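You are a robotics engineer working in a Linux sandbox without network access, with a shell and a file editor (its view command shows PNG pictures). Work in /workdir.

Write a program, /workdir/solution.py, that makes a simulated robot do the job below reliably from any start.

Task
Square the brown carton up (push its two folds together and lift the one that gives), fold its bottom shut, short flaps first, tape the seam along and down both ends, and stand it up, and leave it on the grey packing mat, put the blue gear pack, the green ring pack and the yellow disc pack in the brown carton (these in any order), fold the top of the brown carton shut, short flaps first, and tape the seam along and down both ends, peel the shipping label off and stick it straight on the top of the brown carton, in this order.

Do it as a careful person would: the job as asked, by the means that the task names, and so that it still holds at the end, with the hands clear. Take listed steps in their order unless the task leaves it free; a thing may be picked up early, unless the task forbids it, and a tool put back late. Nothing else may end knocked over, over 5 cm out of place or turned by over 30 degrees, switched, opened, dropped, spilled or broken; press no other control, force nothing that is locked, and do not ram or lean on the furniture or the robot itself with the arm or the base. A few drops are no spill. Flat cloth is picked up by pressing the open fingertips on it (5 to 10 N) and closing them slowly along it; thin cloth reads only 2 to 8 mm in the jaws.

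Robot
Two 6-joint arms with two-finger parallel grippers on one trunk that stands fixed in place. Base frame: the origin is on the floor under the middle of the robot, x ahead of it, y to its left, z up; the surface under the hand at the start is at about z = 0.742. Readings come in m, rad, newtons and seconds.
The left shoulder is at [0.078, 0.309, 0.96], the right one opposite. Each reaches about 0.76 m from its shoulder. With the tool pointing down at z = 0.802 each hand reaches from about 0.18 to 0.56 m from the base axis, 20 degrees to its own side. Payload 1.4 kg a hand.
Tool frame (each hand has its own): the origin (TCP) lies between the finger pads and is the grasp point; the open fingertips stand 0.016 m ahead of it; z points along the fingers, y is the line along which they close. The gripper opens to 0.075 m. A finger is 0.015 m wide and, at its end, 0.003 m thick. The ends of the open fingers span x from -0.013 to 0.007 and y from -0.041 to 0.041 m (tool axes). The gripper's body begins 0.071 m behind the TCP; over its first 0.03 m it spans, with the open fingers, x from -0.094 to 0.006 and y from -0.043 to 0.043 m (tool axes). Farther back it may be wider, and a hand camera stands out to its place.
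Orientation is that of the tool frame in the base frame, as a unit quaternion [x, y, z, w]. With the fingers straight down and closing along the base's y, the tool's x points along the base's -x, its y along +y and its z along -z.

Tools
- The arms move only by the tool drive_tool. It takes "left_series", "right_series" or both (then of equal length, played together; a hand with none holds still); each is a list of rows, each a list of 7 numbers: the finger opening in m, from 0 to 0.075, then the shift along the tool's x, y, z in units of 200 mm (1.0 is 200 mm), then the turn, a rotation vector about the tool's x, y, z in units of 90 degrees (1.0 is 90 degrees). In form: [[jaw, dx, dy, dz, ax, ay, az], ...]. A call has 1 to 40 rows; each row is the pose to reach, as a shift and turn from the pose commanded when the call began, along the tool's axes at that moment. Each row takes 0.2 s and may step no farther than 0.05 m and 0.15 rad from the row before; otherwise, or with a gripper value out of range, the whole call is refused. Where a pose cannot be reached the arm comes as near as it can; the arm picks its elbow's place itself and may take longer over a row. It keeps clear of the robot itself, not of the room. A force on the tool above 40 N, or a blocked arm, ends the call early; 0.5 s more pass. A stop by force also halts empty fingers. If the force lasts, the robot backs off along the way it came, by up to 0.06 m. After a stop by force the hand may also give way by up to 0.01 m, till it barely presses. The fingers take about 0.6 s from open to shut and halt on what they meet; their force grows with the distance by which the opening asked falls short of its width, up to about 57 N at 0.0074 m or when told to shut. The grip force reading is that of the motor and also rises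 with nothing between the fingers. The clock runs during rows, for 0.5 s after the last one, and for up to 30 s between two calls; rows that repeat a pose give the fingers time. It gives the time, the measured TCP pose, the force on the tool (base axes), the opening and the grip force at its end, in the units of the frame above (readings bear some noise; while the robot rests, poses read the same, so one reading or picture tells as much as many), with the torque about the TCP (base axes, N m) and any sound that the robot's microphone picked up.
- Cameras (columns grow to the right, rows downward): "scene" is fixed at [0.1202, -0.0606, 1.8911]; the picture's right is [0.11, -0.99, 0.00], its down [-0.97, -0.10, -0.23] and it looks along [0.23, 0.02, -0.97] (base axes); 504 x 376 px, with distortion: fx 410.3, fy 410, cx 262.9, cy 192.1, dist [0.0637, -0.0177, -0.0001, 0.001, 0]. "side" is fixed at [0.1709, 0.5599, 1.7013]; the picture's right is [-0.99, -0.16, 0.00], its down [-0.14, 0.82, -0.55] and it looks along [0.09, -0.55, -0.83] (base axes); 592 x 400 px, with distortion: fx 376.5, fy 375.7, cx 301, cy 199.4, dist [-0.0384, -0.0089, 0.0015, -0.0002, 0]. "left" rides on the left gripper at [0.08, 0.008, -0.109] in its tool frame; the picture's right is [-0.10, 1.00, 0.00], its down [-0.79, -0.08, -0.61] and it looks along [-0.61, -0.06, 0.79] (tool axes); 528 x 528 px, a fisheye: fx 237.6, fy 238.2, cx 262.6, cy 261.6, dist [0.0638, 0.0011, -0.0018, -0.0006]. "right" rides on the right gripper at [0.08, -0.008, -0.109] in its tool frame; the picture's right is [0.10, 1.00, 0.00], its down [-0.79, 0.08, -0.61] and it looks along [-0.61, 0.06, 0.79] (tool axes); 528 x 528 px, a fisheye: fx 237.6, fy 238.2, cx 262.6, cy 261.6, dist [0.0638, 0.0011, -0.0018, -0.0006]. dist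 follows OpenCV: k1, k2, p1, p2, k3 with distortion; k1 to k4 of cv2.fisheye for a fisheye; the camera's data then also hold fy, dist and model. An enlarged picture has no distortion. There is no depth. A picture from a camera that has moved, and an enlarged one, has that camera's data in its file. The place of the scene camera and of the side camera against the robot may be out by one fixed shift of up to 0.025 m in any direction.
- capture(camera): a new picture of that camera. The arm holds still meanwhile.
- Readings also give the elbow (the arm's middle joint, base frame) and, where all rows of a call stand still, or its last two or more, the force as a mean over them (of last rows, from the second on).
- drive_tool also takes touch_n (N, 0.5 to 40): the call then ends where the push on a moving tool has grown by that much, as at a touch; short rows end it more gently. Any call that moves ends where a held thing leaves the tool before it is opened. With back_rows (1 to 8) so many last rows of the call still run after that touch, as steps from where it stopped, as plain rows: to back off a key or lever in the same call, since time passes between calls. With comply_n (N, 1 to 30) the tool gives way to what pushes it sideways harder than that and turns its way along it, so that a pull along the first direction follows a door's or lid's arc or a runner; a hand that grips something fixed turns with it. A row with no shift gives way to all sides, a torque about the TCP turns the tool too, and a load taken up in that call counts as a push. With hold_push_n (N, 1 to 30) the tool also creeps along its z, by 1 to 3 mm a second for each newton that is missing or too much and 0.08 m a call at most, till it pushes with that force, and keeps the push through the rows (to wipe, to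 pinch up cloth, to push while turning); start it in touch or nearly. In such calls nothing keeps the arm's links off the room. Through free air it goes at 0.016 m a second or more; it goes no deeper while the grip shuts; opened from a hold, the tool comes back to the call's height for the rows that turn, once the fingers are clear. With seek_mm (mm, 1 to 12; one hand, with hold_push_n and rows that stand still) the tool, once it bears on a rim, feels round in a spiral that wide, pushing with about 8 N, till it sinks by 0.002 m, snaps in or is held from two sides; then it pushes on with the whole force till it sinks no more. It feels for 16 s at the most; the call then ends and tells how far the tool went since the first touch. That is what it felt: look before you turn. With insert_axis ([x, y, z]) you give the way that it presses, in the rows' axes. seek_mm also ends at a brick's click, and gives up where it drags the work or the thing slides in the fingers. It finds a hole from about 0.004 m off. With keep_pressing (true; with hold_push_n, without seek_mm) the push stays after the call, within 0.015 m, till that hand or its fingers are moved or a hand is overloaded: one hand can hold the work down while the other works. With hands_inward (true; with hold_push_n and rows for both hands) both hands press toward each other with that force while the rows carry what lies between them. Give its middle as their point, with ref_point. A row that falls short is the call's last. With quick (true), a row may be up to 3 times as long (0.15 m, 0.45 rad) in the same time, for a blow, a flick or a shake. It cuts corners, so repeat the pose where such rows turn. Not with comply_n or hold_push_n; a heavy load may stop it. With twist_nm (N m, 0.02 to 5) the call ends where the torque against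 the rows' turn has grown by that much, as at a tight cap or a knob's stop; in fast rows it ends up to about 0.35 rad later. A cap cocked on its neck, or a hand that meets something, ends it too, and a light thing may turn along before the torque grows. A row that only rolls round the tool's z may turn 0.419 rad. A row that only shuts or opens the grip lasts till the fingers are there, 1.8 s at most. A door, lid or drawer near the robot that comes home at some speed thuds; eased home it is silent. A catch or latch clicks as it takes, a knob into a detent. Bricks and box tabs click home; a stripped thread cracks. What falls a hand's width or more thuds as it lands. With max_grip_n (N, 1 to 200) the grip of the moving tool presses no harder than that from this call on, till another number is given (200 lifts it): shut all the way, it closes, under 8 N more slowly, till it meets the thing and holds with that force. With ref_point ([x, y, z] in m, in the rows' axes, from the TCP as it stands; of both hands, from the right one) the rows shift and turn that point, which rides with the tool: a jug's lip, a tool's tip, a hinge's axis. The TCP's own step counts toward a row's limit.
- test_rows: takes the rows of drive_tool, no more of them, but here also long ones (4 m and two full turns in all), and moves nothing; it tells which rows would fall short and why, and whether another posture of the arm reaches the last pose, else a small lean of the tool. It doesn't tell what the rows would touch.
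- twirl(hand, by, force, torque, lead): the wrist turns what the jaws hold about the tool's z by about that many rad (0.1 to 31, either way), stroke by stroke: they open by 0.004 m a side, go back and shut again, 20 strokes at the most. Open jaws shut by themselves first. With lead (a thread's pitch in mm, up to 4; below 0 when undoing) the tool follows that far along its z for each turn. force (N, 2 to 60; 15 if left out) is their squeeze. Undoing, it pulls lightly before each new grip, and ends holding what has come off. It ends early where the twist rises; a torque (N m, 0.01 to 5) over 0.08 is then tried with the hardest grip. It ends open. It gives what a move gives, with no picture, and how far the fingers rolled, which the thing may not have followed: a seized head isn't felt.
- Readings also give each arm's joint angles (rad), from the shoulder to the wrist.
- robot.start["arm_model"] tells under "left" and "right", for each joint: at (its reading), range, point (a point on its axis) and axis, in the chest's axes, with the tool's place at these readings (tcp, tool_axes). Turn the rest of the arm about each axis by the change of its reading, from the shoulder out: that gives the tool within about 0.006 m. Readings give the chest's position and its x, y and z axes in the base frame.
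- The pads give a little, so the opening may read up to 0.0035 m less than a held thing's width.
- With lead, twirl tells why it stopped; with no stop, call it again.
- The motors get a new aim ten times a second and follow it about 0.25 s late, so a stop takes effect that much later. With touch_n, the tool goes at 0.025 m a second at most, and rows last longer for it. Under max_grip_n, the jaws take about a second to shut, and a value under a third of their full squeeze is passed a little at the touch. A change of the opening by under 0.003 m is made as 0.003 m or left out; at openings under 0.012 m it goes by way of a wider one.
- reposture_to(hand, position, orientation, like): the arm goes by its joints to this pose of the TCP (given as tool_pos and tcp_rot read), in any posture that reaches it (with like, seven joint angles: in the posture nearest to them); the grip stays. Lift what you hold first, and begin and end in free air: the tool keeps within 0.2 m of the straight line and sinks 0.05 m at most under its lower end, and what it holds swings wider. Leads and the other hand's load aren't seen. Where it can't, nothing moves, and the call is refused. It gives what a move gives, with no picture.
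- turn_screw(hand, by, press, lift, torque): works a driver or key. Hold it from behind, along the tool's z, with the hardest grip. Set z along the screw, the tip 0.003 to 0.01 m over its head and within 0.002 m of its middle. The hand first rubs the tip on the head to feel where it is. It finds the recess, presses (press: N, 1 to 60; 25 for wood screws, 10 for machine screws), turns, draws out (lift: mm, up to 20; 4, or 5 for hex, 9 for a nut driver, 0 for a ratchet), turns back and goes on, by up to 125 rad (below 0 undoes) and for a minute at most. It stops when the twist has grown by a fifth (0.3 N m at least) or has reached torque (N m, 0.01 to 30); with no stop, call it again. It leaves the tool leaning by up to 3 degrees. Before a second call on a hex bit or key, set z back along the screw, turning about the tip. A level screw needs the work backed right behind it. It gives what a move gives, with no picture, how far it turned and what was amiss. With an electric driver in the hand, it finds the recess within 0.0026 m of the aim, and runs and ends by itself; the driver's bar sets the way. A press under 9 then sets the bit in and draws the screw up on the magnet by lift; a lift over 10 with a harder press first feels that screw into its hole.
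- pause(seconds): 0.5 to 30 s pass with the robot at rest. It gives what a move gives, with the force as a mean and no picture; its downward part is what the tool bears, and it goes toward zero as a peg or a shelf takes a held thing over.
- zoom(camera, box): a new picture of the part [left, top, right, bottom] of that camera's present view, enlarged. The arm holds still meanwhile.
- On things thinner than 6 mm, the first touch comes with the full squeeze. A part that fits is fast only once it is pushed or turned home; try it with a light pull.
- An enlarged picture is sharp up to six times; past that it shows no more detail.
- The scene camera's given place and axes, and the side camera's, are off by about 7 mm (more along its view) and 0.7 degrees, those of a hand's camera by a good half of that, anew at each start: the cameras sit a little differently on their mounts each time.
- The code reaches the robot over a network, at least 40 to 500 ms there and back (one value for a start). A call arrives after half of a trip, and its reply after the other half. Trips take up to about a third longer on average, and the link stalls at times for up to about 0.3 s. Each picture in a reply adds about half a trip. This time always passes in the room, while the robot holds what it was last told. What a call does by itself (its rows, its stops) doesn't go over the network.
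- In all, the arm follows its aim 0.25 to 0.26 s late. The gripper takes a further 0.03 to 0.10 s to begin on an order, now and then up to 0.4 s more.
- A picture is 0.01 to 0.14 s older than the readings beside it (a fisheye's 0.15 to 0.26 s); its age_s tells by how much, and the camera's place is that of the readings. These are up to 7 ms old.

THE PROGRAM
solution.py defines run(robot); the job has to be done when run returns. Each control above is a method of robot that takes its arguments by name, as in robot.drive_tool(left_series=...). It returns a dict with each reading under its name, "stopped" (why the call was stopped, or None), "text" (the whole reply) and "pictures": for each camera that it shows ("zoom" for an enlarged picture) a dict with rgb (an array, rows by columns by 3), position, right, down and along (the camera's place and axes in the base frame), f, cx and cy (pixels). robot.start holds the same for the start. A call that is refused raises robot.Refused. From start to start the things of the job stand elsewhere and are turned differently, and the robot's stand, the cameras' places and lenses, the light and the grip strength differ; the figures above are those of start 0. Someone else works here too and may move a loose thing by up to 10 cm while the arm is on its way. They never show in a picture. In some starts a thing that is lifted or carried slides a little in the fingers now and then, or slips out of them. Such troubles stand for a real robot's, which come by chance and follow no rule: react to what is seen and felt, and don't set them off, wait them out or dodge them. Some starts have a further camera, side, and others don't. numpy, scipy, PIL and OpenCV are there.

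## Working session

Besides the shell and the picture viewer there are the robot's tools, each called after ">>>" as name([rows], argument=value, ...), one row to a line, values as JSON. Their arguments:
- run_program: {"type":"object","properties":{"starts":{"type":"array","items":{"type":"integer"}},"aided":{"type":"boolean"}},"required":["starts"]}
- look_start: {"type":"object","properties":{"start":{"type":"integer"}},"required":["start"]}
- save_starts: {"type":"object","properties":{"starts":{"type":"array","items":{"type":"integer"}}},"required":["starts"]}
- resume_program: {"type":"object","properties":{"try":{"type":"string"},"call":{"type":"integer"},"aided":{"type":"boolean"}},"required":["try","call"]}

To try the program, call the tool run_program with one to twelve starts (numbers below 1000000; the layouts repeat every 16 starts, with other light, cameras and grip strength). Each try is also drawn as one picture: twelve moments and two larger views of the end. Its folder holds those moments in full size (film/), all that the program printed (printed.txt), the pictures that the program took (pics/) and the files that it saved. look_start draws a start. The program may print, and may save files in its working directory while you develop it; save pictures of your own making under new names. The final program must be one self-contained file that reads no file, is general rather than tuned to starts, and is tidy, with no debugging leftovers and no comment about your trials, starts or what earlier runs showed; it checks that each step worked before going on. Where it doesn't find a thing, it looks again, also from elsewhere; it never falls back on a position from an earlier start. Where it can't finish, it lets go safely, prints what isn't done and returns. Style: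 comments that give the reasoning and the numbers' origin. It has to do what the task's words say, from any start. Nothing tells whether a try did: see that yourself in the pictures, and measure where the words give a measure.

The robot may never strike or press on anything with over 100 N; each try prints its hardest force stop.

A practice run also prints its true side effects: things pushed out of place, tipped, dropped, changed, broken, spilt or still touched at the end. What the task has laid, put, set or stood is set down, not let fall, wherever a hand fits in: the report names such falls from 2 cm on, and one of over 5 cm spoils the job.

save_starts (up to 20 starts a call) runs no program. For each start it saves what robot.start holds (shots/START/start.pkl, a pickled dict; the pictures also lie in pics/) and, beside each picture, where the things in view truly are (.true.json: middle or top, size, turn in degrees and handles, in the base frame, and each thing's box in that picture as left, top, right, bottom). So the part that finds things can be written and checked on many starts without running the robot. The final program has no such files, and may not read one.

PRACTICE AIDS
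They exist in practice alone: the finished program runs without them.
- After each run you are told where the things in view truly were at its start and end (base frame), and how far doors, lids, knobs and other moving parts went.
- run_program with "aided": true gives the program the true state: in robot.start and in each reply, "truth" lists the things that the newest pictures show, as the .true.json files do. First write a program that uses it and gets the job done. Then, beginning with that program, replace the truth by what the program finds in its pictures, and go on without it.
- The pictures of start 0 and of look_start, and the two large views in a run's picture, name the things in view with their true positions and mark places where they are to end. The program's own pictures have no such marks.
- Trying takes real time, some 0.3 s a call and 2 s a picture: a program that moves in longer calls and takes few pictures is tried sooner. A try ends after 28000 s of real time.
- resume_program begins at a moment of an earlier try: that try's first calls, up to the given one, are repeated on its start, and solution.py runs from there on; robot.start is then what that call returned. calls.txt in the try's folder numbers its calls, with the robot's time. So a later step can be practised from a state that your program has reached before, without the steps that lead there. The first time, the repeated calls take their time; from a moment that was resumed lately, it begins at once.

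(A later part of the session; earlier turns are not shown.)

View /workdir/runs/086_start22/film.png

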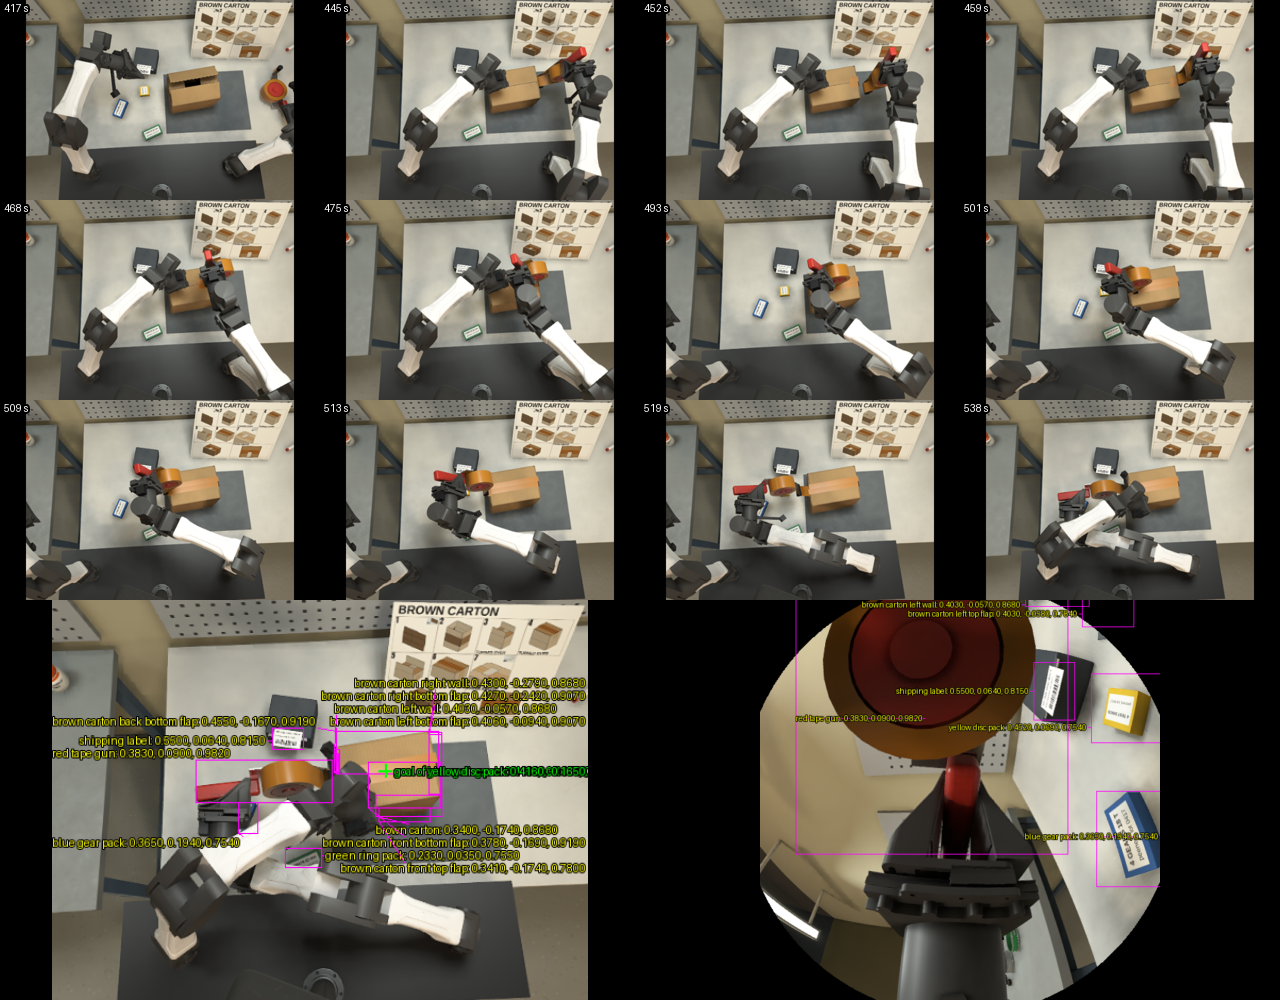

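```bash
cd /workdir; ls; wc -l prog/*; cat mk2.sh; cat prog/p7_tape.py
```

```text
__pycache__
cal
dry.py
exp
lastm.sh
lib.py
lib2.py
mk.sh
mk2.sh
mont.py
pics
prog
rect.py
runs
short.sh
shots
solution.py
src
start0
tmp
   141 prog/p0_geometry.py
   298 prog/p1_arm.py
   223 prog/p2_drive.py
   374 prog/p3_vision.py
   388 prog/p4_things.py
   152 prog/p5_carton.py
   133 prog/p6_flaps.py
   164 prog/p7_tape.py
    26 prog/p9_job.py
   107 prog/pz_dev.py
  2006 total
#!/bin/bash
# mk2.sh [exp file]: builds solution.py from prog/ (with the dev part and the experiment if one is given)
cd /workdir
if [ -z "$1" ]; then cat prog/p[0-9]_*.py | grep -v '#dev$' > solution.py; else cat prog/p[0-9]_*.py prog/pz_dev.py "$@" > solution.py; fi
python3 -m py_compile solution.py; date


# ---------------------------------------------------------------------------------------------------------
# The tape gun. It is drawn from right to left, with the right hand pointing forward and its camera on the side
# of the roll. The wrist can't take the gun that way as it lies at first, so it is turned on the table before.
# ---------------------------------------------------------------------------------------------------------
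HANDLE_WIDTH, HANDLE_OPENING, ROLLER_RADIUS = 0.022, 0.06, 0.012
WORKING_GRIP = holding(vec(-0.045, HANDLE[1], -0.018), attitude(0, 10, 180))        # in the gun's frame


def carrying_grip(tilt):
    return holding(vec(-0.06, HANDLE[1], -0.018), attitude(0, tilt))


def can_take_gun(rig, gun):
    grip = gun.pose @ WORKING_GRIP
    return rig.freedom(rig.right, np.array([grip, hovering(grip)]), HANDLE_OPENING, but=["gun"], beside=FAR_AWAY).min() > 0.4


def move_gun(rig, gun, home, to_home):
    """Carries the gun home, or to a place near its home at which the working grip can be taken."""
    arm = rig.right

    def make(x, y, yaw, tilt):
        goals = flat_pose(home[0, 3] + x, home[1, 3] + y, heading(home[:3, 0]) + yaw, gun.rest_z)
        grips = carrying_grip(tilt)
        way = np.stack([gun.pose @ grips, goals @ grips, goals @ (grips if to_home else WORKING_GRIP)], 1)
        # The gun itself has to lie clear of the rest, with its roll on the table and off the mat.
        rolls = carry(inverse(rig.mat), carry(goals, ROLL))
        gap = np.min([box_gaps(carry_spheres(goals, gun.spheres), box).min(1) for box in rig.obstacles(["gun", "table"])], 0)
        good = to_home | (gap > 0.03) & (rolls[:, 0] > -0.15) & (rolls[:, 1] < -MAT_HALF[1] - 0.06)
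        return only(good, np.concatenate([way, hovering(way)], 1)), goals

    ranges = [(-0.15, -0.02, 0.02), (-0.04, 0, 0.06), (15, 40, 80)]
    ranges = [(-0.012, 0, 0.012), (-0.012, 0, 0.012), (-8, 0, 8)] if to_home else ranges
    way, goal = rig.plan(arm, "move the gun", make, ranges + [(0, 20, 45)], dict.fromkeys(range(6), {}),
                         gap=HANDLE_OPENING, but=["gun"], beside=FAR_AWAY)
    pick_up(rig, arm, gun, way[0], HANDLE_OPENING, HANDLE_WIDTH)
    rig.move({arm: hovering(goal, 0.035) @ inverse(arm.load)}, step=0.015)
    set_down(rig, arm, goal, HANDLE_OPENING)


def put_gun_down(rig, goal):
    arm = rig.right
    rig.travel(arm, hovering(goal) @ inverse(arm.load))
    see_held(rig, arm)
    set_down(rig, arm, goal, HANDLE_OPENING)


class Taping:
    """The plan to lay one strip: up the right wall, along the seam and down the left wall. Places are those of the
    roller's axis, along the carton and up from its top. The gun's pitch is 0 with its handle level and ahead of
    the roller; the normals are the angles of the taped surface, from 0 at the right wall to 180 at the left one."""
    TAIL = 0.058

    def __init__(self, rig, carton):
        self.rig, self.carton, self.arm = rig, carton, rig.right
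        self.top = carton.pose @ pose(Z * (LONG_CREASE + THICK / 2))
        self.bias = np.zeros(2)     # N, along and across the track: what friction and the model's errors take
        wall, rim = LENGTH / 2 + THICK + ROLLER_RADIUS, LENGTH / 2 - THICK
        corner = [(rim + 0.007 * (1 - n / 90) + ROLLER_RADIUS * cosd(n), -0.006 * (1 - n / 90) + ROLLER_RADIUS * sind(n))
                  for n in (0, 30, 60, 90)]
        # Stretches of rows: along, up, the shares of the three pitches (first wall, top, last wall), normal, push.
        self.stretches = {
            "near": [(wall + 0.02, -self.TAIL, 1, 0, 0, 0, 0)],
            "start": [(wall, -self.TAIL, 1, 0, 0, 0, 5)],
            "wall": [(wall, up, 1, 0, 0, 0, 5) for up in (-0.04, -0.022)],
            "corner": [(*at, 1 - n / 300, n / 300, 0, n, 4 + n / 30) for at, n in zip(corner, (0, 30, 60, 90))],
            "first": [(a, ROLLER_RADIUS, 1 - u, u, 0, 90, 8) for a, u in ((0.085, 0.5), (0.065, 0.7), (0.045, 0.85))],
            "seam": [(a, ROLLER_RADIUS, 0, 1, 0, 90, 7) for a in np.linspace(0.02, -0.08, 5)]
                    + [(-0.1, ROLLER_RADIUS, 0, 1, 0, 90, 5)],
            "off": [(-0.115, 0.014, 0, 1, 0, 90, 0), (-wall - 0.02, 0.012, 0, 0.8, 0.2, 90, 0),
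                    (-wall - 0.02, -0.002, 0, 0.3, 0.7, 135, 0), (-wall - 0.012, -0.012, 0, 0, 1, 180, 0)],
            "far": [(-wall, up, 0, 0, 1, 180, 4.5) for up in np.linspace(-0.012, -self.TAIL, 4)],
            "cut": [(-wall - 0.015, -self.TAIL, 0, 0, 1, 180, 0)]}
        rows = np.array([self.stretches[name][-1] for name in ("near", "corner", "first", "seam", "off", "far")])

        def make(*pitches):
            return self.tools(rows, np.transpose(pitches)), np.transpose(pitches)

        self.keys, self.pitches = rig.plan(self.arm, "draw the tape", make, [(88, 100, 108), (50, 62, 75), (-5, 8, 18)],
                                           dict.fromkeys(range(6), {}), but=["carton"], beside=FAR_AWAY,
                                           touched=carton.posed(front=90, back=90).boxes())

    def tools(self, rows, pitches):
        rows = np.array(rows, float)
        R = turn(Y, pitches @ rows[:, 2:5].T) @ turn(X, 90)
        return self.top @ holding(np.c_[rows[:, 0], 0 * rows[:, 0], rows[:, 1]], R, ROLLER) @ inverse(self.arm.load)

    def spheres(self, *keys):
        return np.vstack(self.arm.spheres(self.arm.joints(self.keys[list(keys)])[0]))

    def roll(self, name, tolerance=0.006):
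        """Draws the roller through a stretch; gives whether tape was heard to unwind. The arm is so soft that its
        push across the surface can be set outright, while along it the lag has to be worked off."""
        rig, arm, rows = self.rig, self.arm, self.stretches[name]
        rig.heard, arm.point = [], carry(arm.load, ROLLER)
        for T, (*_, angle, push) in zip(self.tools(rows, self.pitches), rows):
            normal, across, ahead = (axes(self.top) @ turn(Y, -angle)).T
            for _ in range(4):
                rig.move({arm: T}, {arm: self.bias @ (ahead, across) - push * normal}, step=0.008, least=2)
                lag = np.array([ahead, across]) @ arm.lag()
                self.bias = np.clip(self.bias + SOFTNESS * lag, -7, 7)
                taped(rig, self, name, T)  #dev
                if norm(lag) < tolerance:
                    break
            if norm(lag) > 0.025:
                raise Mishap("the gun is caught")
        return any("rip" in line for line in rig.heard)

    def plan_hold(self):
        """The open left fingers press a long flap each, near the left end."""
        arm, raised = self.rig.left, FLAP * cosd(min(self.carton.angle("front"), self.carton.angle("back")))

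        def make(along, azimuth, tilt):
            R = attitude(azimuth, tilt)
            way = self.top @ holding(np.outer(along, X), R, leading(R, -Z) * (1, 0, 1))
            return np.stack([hovering(way, raised + 0.02), way], 1), leading(R, -Z) * (1, 0, 1)

        return self.rig.plan(arm, "hold the flaps", make, [(-0.09, -0.06, -0.04), (-20, 0, 35), (20, 35, 56)],
                             {0: {"gap": OPEN}, 1: {"gap": 0.022, "beside": self.spheres(0, 1, 2)}}, but=["carton"],
                             beside=self.spheres(0), touched=self.carton.posed(front=90, back=90).boxes())

    def plan_far_hold(self):
        """The left hand reaches over the right one and presses on the top, so that the carton stands the roller."""
        def make(along, across, azimuth, tilt, roll):
            R = attitude(azimuth, tilt, roll)
            way = self.top @ holding(np.c_[along, across, 0 * along], R, leading(R, -Z))
            return np.stack([hovering(way, 0.03), way], 1), leading(R, -Z)

        return self.rig.plan(self.rig.left, "hold the carton", make,
                             [(-0.08, -0.02, 0.04), (-0.06, 0.06), (-70, 70), (20, 40, 62), (-120, 120)], {0: {}, 1: {}},
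                             gap=0, but=["carton"], beside=self.spheres(4, 5), touched=self.carton.boxes()[:4])

    def run(self):
        rig, carton, (left, right) = self.rig, self.carton, self.rig.arms
        hold, left.point = self.plan_hold()
        far_hold, far_point = self.plan_far_hold()
        rig.travel(right, self.keys[0])
        rig.travel(left, hold[0], OPEN)
        rig.move({left: hovering(hold[1], 0.01)}, {left: left.bearable(-10 * Z)}, step=0.008)
        left.jaw = 0.022
        rig.move({left: hold[1]}, {left: left.bearable(-15 * Z)}, least=4, rest=2)
        carton.form = carton.posed(front=90, back=90).form
        watch(rig, left)  #dev
        see_held(rig, right)
        self.roll("near", 0.003)
        self.roll("start")
        note('   rip', self.roll("wall"), self.roll("corner", 0.004), self.roll("first"))
        rig.move({left: [hold[1], hovering(hold[1], 0.015), hovering(hold[1], 0.02) @ pose(-0.03 * Z)]},
                 {left: np.zeros((3, 3))}, least=2)
        rig.park(left)
        mark(rig, 'first')  #dev
        note('   rip', self.roll("seam"), self.roll("off"))
        watch(rig, right)  #dev
        left.point = far_point
        rig.travel(left, far_hold[0], 0)
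        rig.move({left: far_hold[1]}, step=0.01)
        rig.move({left: far_hold[1]}, {left: left.bearable(-11 * Z)}, least=3, rest=1)
        note('   rip', self.roll("far"))
        watch(rig, left, right)  #dev
        self.roll("cut")
        rig.move({left: far_hold[::-1]}, {left: np.zeros((2, 3))}, least=2)
        rig.park(left)
```

```bash
cd /workdir; cat prog/p0_geometry.py prog/p1_arm.py
```

```text
"""Squares, tapes, fills, shuts and labels a carton with two soft arms.

The arms' readings are off by some degrees, so the outline of the packing mat serves as a calibration target:
each hand picture refines a model of where that hand truly is. All places below are in the base frame as
that model sees it, in metres; angles are in degrees unless they are joint angles. Each step of the job looks,
acts, looks again and is repeated if the carton is not as it should be.
"""
import contextlib
import copy
import itertools
import math

import cv2
import numpy as np
from scipy import ndimage
from scipy.spatial.transform import Rotation


class Mishap(Exception):
    """A step went wrong in a way that a new look and another attempt may mend."""


def first_of(attempt, options):
    """What the attempt gives for the first of the options with which it doesn't fail."""
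    for option in options[:-1]:
        try:
            return attempt(option)
        except Mishap:
            continue
    return attempt(options[-1])


# ---------------------------------------------------------------------------------------------------------
# Geometry. Poses are 4 x 4 matrices; most helpers also take stacks of them.
# ---------------------------------------------------------------------------------------------------------
X, Y, Z = np.eye(3)


def vec(*values):
    return np.array(values, float)


def norm(v):
    return np.linalg.norm(v, axis=-1)


def unit(v):
    return v / (norm(v)[..., None] + 1e-12)


def sind(angle):
    return np.sin(np.radians(angle))


def cosd(angle):
    return np.cos(np.radians(angle))


def wrap(angle, period=360):
    return (angle + period / 2) % period - period / 2


def heading(v):
    return np.degrees(np.arctan2(v[..., 1], v[..., 0]))


def spin(axis, radians):
    """Turn about a unit axis (Rodrigues' formula), for one angle or an array of them."""
    k = np.array([[0, -axis[2], axis[1]], [axis[2], 0, -axis[0]], [-axis[1], axis[0], 0]])
    a = np.asarray(radians, float)[..., None, None]
    return np.eye(3) + np.sin(a) * k + (1 - np.cos(a)) * (k @ k)


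def turn(axis, degrees):
    return spin(axis, np.radians(degrees))


def from_rotvec(v):
    v = np.asarray(v, float)
    return Rotation.from_rotvec(v.reshape(-1, 3)).as_matrix().reshape(v.shape + (3,))


def to_rotvec(R):
    return Rotation.from_matrix(R.reshape(-1, 3, 3)).as_rotvec().reshape(R.shape[:-1])


def pose(p, R=np.eye(3)):
    p = np.asarray(p, float)
    T = np.zeros(np.broadcast_shapes(p.shape[:-1], R.shape[:-2]) + (4, 4))
    T[..., :3, :3], T[..., :3, 3], T[..., 3, 3] = R, p, 1
    return T


def place(T):
    return T[..., :3, 3]


def axes(T):
    return T[..., :3, :3]


def inverse(T):
    R = np.swapaxes(axes(T), -1, -2)
    return pose(-(R @ place(T)[..., None])[..., 0], R)


def carry(T, points):
    """Points given in the frame T, in the outer frame. A stack of frames gives a stack of results."""
    points = np.asarray(points, float)
    if points.ndim == 1:
        return axes(T) @ points + place(T)
    return points @ np.swapaxes(axes(T), -1, -2) + place(T)[..., None, :]


def shifted(T, by):
    return pose(place(T) + by, axes(T))


def nudged(T, twist):
    """T shifted by twist[:3] and turned about its own origin by the rotation vector twist[3:]."""
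    return pose(place(T) + twist[..., :3], from_rotvec(twist[..., 3:]) @ axes(T))


def twist_between(A, B):
    return np.concatenate([place(B) - place(A), to_rotvec(axes(B) @ np.swapaxes(axes(A), -1, -2))], -1)


def blend(A, B, share):
    return nudged(A, twist_between(A, B) * share)


def flat_pose(x, y, yaw, z):
    return pose(np.stack(np.broadcast_arrays(x, y, z), -1), turn(Z, yaw))


def slope(function, x, step=1e-5):
    """Derivative of a function of a vector, with the vector's index last."""
    here = function(x)
    return np.stack([(function(x + step * d) - here) / step for d in np.eye(len(x))], -1)


# ---------------------------------------------------------------------------------------------------------
# The arms: kinematics, shape and softness
# ---------------------------------------------------------------------------------------------------------
MIRROR = {"left": -1, "right": 1}
# Link sizes and joint ranges are those of robot.start["arm_model"], without its idle third joint.
ARM_BASE = {"left": vec(0.06, 0.3, 0.96), "right": vec(0.06, -0.3, 0.96)}
UPPER_ARM, FOREARM, WRIST_DROP = vec(0, 0, 0.264), vec(0.245, 0, 0.06), 0.074
SHOULDER_OUT, WRIST_TO_TCP = 0.02, vec(0.044, 0, 0.1663)
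JOINT_LOW = vec(-2.583, -1.536, 0.035, -1.536, 0.035, -2.059)
JOINT_HIGH = vec(3.019, 2.059, 3.054, 1.536, 3.107, 2.059)
DOWN = np.diag([-1.0, 1.0, -1.0])
OPEN = 0.075
TIP = vec(0, 0, 0.016)

# Identified from the lag of the joint readings behind their commands: stiffness (N m/rad), the dead band
# that friction leaves (rad), and how that band widens with the joint's load (rad/N m).
STIFFNESS = vec(80, 80, 80, 10, 10, 10)
DEAD_BAND = vec(0.0068, 0.009, 0.003, 0.020, 0.0185, 0.015)
DEAD_BAND_PER_LOAD = vec(0, 0.002, 0.0033, 0.004, 0, 0)
DROOP = vec(0, 0.0003, 0.0008, 0, 0, 0)
# Identified from hand pictures of the mat: play (rad) and give (rad/N m) between motor and link.
PLAY = np.radians([0.17, 0.09, 0.04, 0.07, 0.16, 0.15])
GIVE = np.radians([0.05, 0.05, 0.03, 0.45, 0.65, 0.7])
# What differs from one day to the next, and by about how much: six joint offsets, the shift and turn of the
# arm's base, and the shift and turn of the camera on its mount.
ERROR_MEAN = np.r_[np.zeros(9), 0, np.radians(-0.9), 0, np.zeros(6)]
ERROR_SD = np.r_[np.radians([0.5, 0.6, 0.6, 3, 2.5, 2.5]), 0.025, 0.025, 0.008, np.radians([0.25, 0.5, 1.5]),
                 np.full(3, 0.0045), np.radians([0.5] * 3)]


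def attitude(azimuth, tilt, roll=0):
    """Tool axes: from straight down the fingers tilt toward the azimuth. At roll 0 the camera is below."""
    return turn(Z, azimuth) @ turn(Y, -np.asarray(tilt)) @ turn(Z, roll) @ DOWN


def holding(p, R, point=TIP):
    """The tool pose with axes R that brings the tool's point to p."""
    return pose(p - (R @ np.asarray(point)[..., None])[..., 0], R)


def chain(name, q):
    """Tool pose, and each joint's axis and a point on it."""
    s, q = MIRROR[name], np.asarray(q)
    yaw = spin(Z, s * q[..., 0])
    forearm = yaw @ spin(Y, q[..., 1] + q[..., 2] - math.pi / 2)
    wrist = forearm @ spin(Y, q[..., 3] - math.pi / 2)
    R = wrist @ spin(X, -s * (q[..., 4] - math.pi / 2)) @ spin(Z, -s * q[..., 5]) @ DOWN
    shoulder = ARM_BASE[name] + yaw[..., 0] * SHOULDER_OUT
    elbow = shoulder + yaw @ spin(Y, q[..., 1]) @ UPPER_ARM
    upper_wrist = elbow + forearm @ FOREARM
    lower_wrist = upper_wrist - wrist[..., 2] * WRIST_DROP
    across = yaw[..., 1]
    joint_axes = np.stack([s * yaw[..., 2], across, across, across, -s * wrist[..., 0], s * R[..., 2]], -2)
    pivots = np.stack([0 * shoulder + ARM_BASE[name], shoulder, elbow, upper_wrist, lower_wrist, lower_wrist], -2)
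    return pose(lower_wrist + R @ WRIST_TO_TCP, R), joint_axes, pivots


def solve(name, T):
    """Elbow-up joint angles for a tool pose, and how far the arm is from being stretched out (about rad)."""
    s = MIRROR[name]
    w = place(T) - axes(T) @ WRIST_TO_TCP - ARM_BASE[name]
    yaw = np.arctan2(w[..., 1], w[..., 0])
    M = spin(Z, -yaw) @ axes(T) @ DOWN
    pitch = np.arctan2(M[..., 0, 2], M[..., 2, 2])
    out = norm(w[..., :2]) - SHOULDER_OUT + WRIST_DROP * np.sin(pitch)
    up = w[..., 2] + WRIST_DROP * np.cos(pitch)
    a, b, c = norm(UPPER_ARM), norm(FOREARM), np.hypot(out, up)
    bend = np.arccos(np.clip((c * c - a * a - b * b) / (2 * a * b), -1, 1))
    shoulder = np.arctan2(out, up) - np.arctan2(b * np.sin(bend), a + b * np.cos(bend))
    elbow = bend + math.atan2(FOREARM[2], FOREARM[0])
    q = [s * yaw, shoulder, elbow, wrap(pitch - shoulder - elbow + math.pi, 2 * math.pi),
         math.pi / 2 + s * np.arcsin(np.clip(M[..., 1, 2], -1, 1)), -s * np.arctan2(M[..., 1, 0], M[..., 1, 1])]
    return np.stack(q, -1), (a + b - c) * 10


def beads(start, end, count, radius):
    """A row of spheres (x, y, z, radius)."""
    return np.c_[np.linspace(start, end, count), np.full(count, radius)]


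def camera_place(name):
    return vec(0.08, -MIRROR[name] * 0.008, -0.109)


def hand_spheres(name, gap):
    """The hand in its tool frame, measured in pictures: two tapering fingers, their carriages, the rail, the
    motor and the camera on its stalk."""
    finger = np.vstack([beads((0.005, 0.002, 0.006), (0.007, 0.002, -0.05), 5, 0.002),
                        beads((-0.015, 0.002, 0.004), (-0.09, 0.002, -0.05), 6, 0.002),
                        beads((0.004, 0.006, 0.003), (0.006, 0.033, -0.05), 5, 0.002),
                        beads((-0.015, 0.006, 0.003), (-0.06, 0.033, -0.05), 5, 0.002),
                        beads((0.004, 0.002, 0.014), (-0.006, 0.002, 0.014), 2, 0.002),
                        beads((0, 0.026, -0.062), (-0.092, 0.026, -0.062), 5, 0.012)]) + vec(0, gap / 2, 0, 0)
    rail = [beads((-0.002, y, -0.08), (-0.086, y, -0.08), 4, 0.012) for y in (-0.033, 0, 0.033)]
    return np.vstack([finger, finger * vec(1, -1, 1, 1), *rail,
                      beads((-0.044, 0, -0.115), (-0.044, 0, -0.175), 3, 0.033),
                      beads((0, 0, -0.12), (0.06, 0, -0.115), 4, 0.009), np.r_[camera_place(name), 0.018]])


HAND_SPHERES = len(hand_spheres("left", 0))
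ARM_SPHERES = HAND_SPHERES + 13     # with those of the links; those of a load follow


def leading(R, direction):
    """The corner of the shut fingertips that lies foremost in a direction, in the tool's frame."""
    corners = np.array([(x, y, TIP[2]) for x in (-0.008, 0.005) for y in (-0.003, 0.003)])
    return corners[np.argmax((np.asarray(direction)[..., None, :] @ R @ corners.T)[..., 0, :], -1)]


def rise_of(R, points):
    """How far points of the tool lie above the lowest corner of its shut fingertips."""
    return (R @ (points - leading(R, -Z))[..., None])[..., 2, 0]


def carry_spheres(T, spheres):
    centres = carry(T, spheres[:, :3])
    return np.concatenate([centres, np.broadcast_to(spheres[:, 3:], centres.shape[:-1] + (1,))], -1)


class Arm:
    """One arm: what it reads, what it was told, and the model that links both to where the hand truly is."""

    def __init__(self, name):
        self.name = name
        self.error, self.error_cov = ERROR_MEAN, np.diag(ERROR_SD ** 2)
        self.reading = self.q = self.gap = self.force = None
        self.command = None                     # the pose that the robot was last told, as it reads poses
        self.aim = None                         # the true pose that was meant by it
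        self.in_step = False                    # False after a stop, when the command is only roughly known
        self.jaw = OPEN
        self.tints = []                         # the colour cast of its camera, picture by picture
        self.lean = np.zeros(6)                 # -1..1: on which side of its dead band each joint trails
        self.push, self.point = np.zeros(3), TIP    # the force that the tool is to exert, and where
        self.held, self.load = None, np.eye(4)      # the thing that it carries, and its pose in the tool's frame

    @property
    def weight(self):
        return 9.81 * self.held.mass if self.held else 0

    def base(self, error=None):
        error = self.error if error is None else error
        return nudged(pose(ARM_BASE[self.name]), error[6:12]) @ pose(-ARM_BASE[self.name])

    def set_error(self, error):
        """With a new model, the standing command means another pose."""
        meant = self.joints(self.aim)[0] - self.error[:6]
        self.error, self.aim = error, self.pose_at(meant, error)

    def torques(self, q, push):
        """Joint torques from the arm's own weight (link masses estimated), and from the load and the push."""
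        T, joint_axes, pivots = chain(self.name, q)

        def of(point, force, joints=6):
            return (np.cross(point - pivots, force) * joint_axes).sum(1) * (np.arange(6) < joints)

        links = [((pivots[j] + pivots[j + 1]) / 2, mass, j + 1) for j, mass in ((1, 1.2), (2, 0.9), (3, 0.45))]
        links += [(pivots[4], 0.35, 5), (carry(T, (-0.035, 0, -0.1)), 0.75, 6)]
        own = sum(of(centre, -9.81 * mass * Z, joints) for centre, mass, joints in links)
        return own, of(place(T @ self.load), -self.weight * Z) + of(carry(T, self.point), -push)

    def link_angles(self):
        """The links' angles by the readings, but for the joint offsets."""
        return self.q - PLAY * self.lean + GIVE * sum(self.torques(self.q, self.push))

    def pose_at(self, link_angles, error):
        return self.base(error) @ chain(self.name, link_angles + error[:6])[0]

    @property
    def pose(self):
        return self.pose_at(self.link_angles(), self.error)

    def where(self):
        return carry(self.pose, self.point)

    def lag(self):
        return carry(self.aim, self.point) - self.where()

    def joints(self, T):
        """True joint angles for true tool poses, and the room (rad) that is left to the nearest limit."""
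        q, slack = solve(self.name, inverse(self.base()) @ T)
        read = q - self.error[:6]
        return q, np.minimum(np.minimum(read - JOINT_LOW, JOINT_HIGH - read).min(-1), slack)

    def tool(self, q):
        return self.base() @ chain(self.name, q)[0]

    def spheres(self, q, gap=None):
        """The arm, the hand and its load as spheres, for true joint angles."""
        T, joint_axes, pivots = chain(self.name, q)
        shoulder, elbow, upper, lower = (pivots[..., j, :] for j in (1, 2, 3, 4))
        out = -MIRROR[self.name] * joint_axes[..., 4, :]
        along = unit(upper - elbow)
        raised = elbow + 0.058 * unit(np.cross(along, joint_axes[..., 1, :])) + 0.014 * along
        rows = [(lower + out * 0.04, lower + out * 0.075, 2, 0.034), (upper, upper + out * 0.06, 2, 0.036),
                (raised, upper, 6, 0.036), ((shoulder + elbow) / 2, elbow, 3, 0.045)]
        links = np.stack([np.concatenate([a + (b - a) * u, 0 * a[..., :1] + radius], -1)
                          for a, b, count, radius in rows for u in np.linspace(0, 1, count)], -2)
        hand = carry_spheres(T, hand_spheres(self.name, self.jaw if gap is None else gap))
        load = [carry_spheres(T @ self.load, self.held.spheres)] if self.held else []
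        spheres = np.concatenate([hand, links, *load], -2)
        spheres[..., :3] = spheres[..., :3] @ axes(self.base()).T + place(self.base())
        return spheres

    def body(self):
        return self.spheres(self.joints(self.aim)[0])

    def overreach(self, T, point, push):
        """The poses to which the tool would spring if what it pushes on were gone. The robot keeps the two arms
        apart by these."""
        q = self.joints(T)[0]
        tool, joint_axes, pivots = chain(self.name, q)
        levers = place(tool @ pose(point))[..., None, :] - pivots
        return self.tool(q + (np.cross(levers, push) * joint_axes).sum(-1) / STIFFNESS)

    def bearable(self, push, most=20):
        """The push, cut down to `most` N and to what turns the command 0.3 rad off the soft arm's pose. Not far
        beyond that, the robot takes the arm for blocked."""
        q = self.joints(self.aim)[0]
        pushes = np.outer(np.linspace(1, 0.3, 15), push * min(1, most / (norm(push) + 1e-9)))
        return next((push for push in pushes if norm(self.torques(q, push)[1] / STIFFNESS @ chain(self.name, q)[1]) < 0.3),
                    pushes[-1])

    def command_for(self, q, push, before):
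        """The command that brings the links to q with the tool exerting `push`: it leads the joints by their
        dead band, on the side toward which they go, and by their load over their stiffness."""
        self.lean = np.clip(self.lean + (q - before) / 0.002, -1, 1)
        own, load = self.torques(q, push)
        motor = q - self.error[:6] + PLAY * self.lean - GIVE * (own + load)
        band = DEAD_BAND + DEAD_BAND_PER_LOAD * np.abs(own + load)
        told = np.clip(motor + band * self.lean - DROOP * own - load / STIFFNESS, JOINT_LOW + 0.01, JOINT_HIGH - 0.01)
        told[2] = max(told[2], 0.3)     # short of the stretched arm, which the robot calls out of reach
        return chain(self.name, told)[0]


# ---------------------------------------------------------------------------------------------------------
# Keeping clear. Obstacles are boxes (pose, half sizes), by name.
# ---------------------------------------------------------------------------------------------------------
def box_gaps(spheres, box):
    frame, half = box
    outside = np.abs((spheres[..., :3] - place(frame)) @ axes(frame)) - half
    return norm(np.maximum(outside, 0)) + np.minimum(outside.max(-1), 0) - spheres[..., 3]


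def sphere_gap(spheres, others):
    """Least gap between each set of spheres of a stack and one other set."""
    a, b = spheres[..., :3], others[:, :3]
    squares = (a * a).sum(-1)[..., None] + (b * b).sum(-1) - 2 * a @ b.T
    return (np.sqrt(np.maximum(squares, 0)) - spheres[..., 3:] - others[:, 3]).min((-1, -2))


def gaps(spheres, boxes, other_arm):
    """Least gap to each box and, last, to the other arm."""
    return np.stack([box_gaps(spheres, box).min(-1) for box in boxes] + [sphere_gap(spheres, other_arm)], -1)


def plan_path(arm, goal, boxes, other_arm, margin):
    """A joint path to `goal` by two trees that grow toward each other (RRT-connect), then cut short. It
    keeps the margin from everything that its two ends keep it from."""
    start = arm.joints(arm.aim)[0]
    rng = np.random.default_rng(0)
    weight = vec(0.5, 0.45, 0.35, 0.25, 0.2, 0.12)      # about how far the hand moves per rad of each joint
    at_ends = gaps(arm.spheres(np.array([start, goal])), boxes, other_arm)

    def free(a, b):
        q = np.linspace(a, b, int(norm((b - a) * weight) / 0.012) + 2)
        # Near an end that lies closer to something, the margin shrinks to what that end has.
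        eased = [gap - 0.003 + 0.15 * norm((q - end) * weight)[:, None] for gap, end in zip(at_ends, (start, goal))]
        return (gaps(arm.spheres(q), boxes, other_arm) >= np.minimum(margin, np.minimum(*eased))).all()

    def branch(tree, node):
        return branch(tree, node[1]) + [node[0]] if node else []

    if free(start, goal):
        return [start, goal]
    low = np.maximum(np.minimum(start, goal) - 0.7, JOINT_LOW + arm.error[:6] + vec(0, 0, 0.4, 0.1, 0.1, 0.1))
    high = np.minimum(np.maximum(start, goal) + 0.7, JOINT_HIGH + arm.error[:6] - 0.1)
    trees = [[(start, None)], [(goal, None)]]
    for count in range(3000):
        tree, facing = trees[count % 2], trees[1 - count % 2]
        target = rng.uniform(low, high)
        near = min(tree, key=lambda node: norm((node[0] - target) * weight))
        new = near[0] + (target - near[0]) * min(1, rng.uniform(0.03, 0.25) / norm((target - near[0]) * weight))
        if free(near[0], new):
            tree.append((new, near))
            meet = min(facing, key=lambda node: norm((node[0] - new) * weight))
            if free(new, meet[0]):
                path = (branch(tree, tree[-1]) + branch(facing, meet)[::-1])[::1 - 2 * (count % 2)]
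                break
    else:
        raise Mishap(f"the {arm.name} hand finds no free way")
    for _ in range(25):
        i, j = np.sort(rng.integers(0, len(path) - 1, 2))
        a, b = (path[k] + (path[k + 1] - path[k]) * rng.random() for k in (i, j))
        if i < j and free(a, b):
            path = path[:i + 1] + [a, b] + path[j + 1:]
    return path
```

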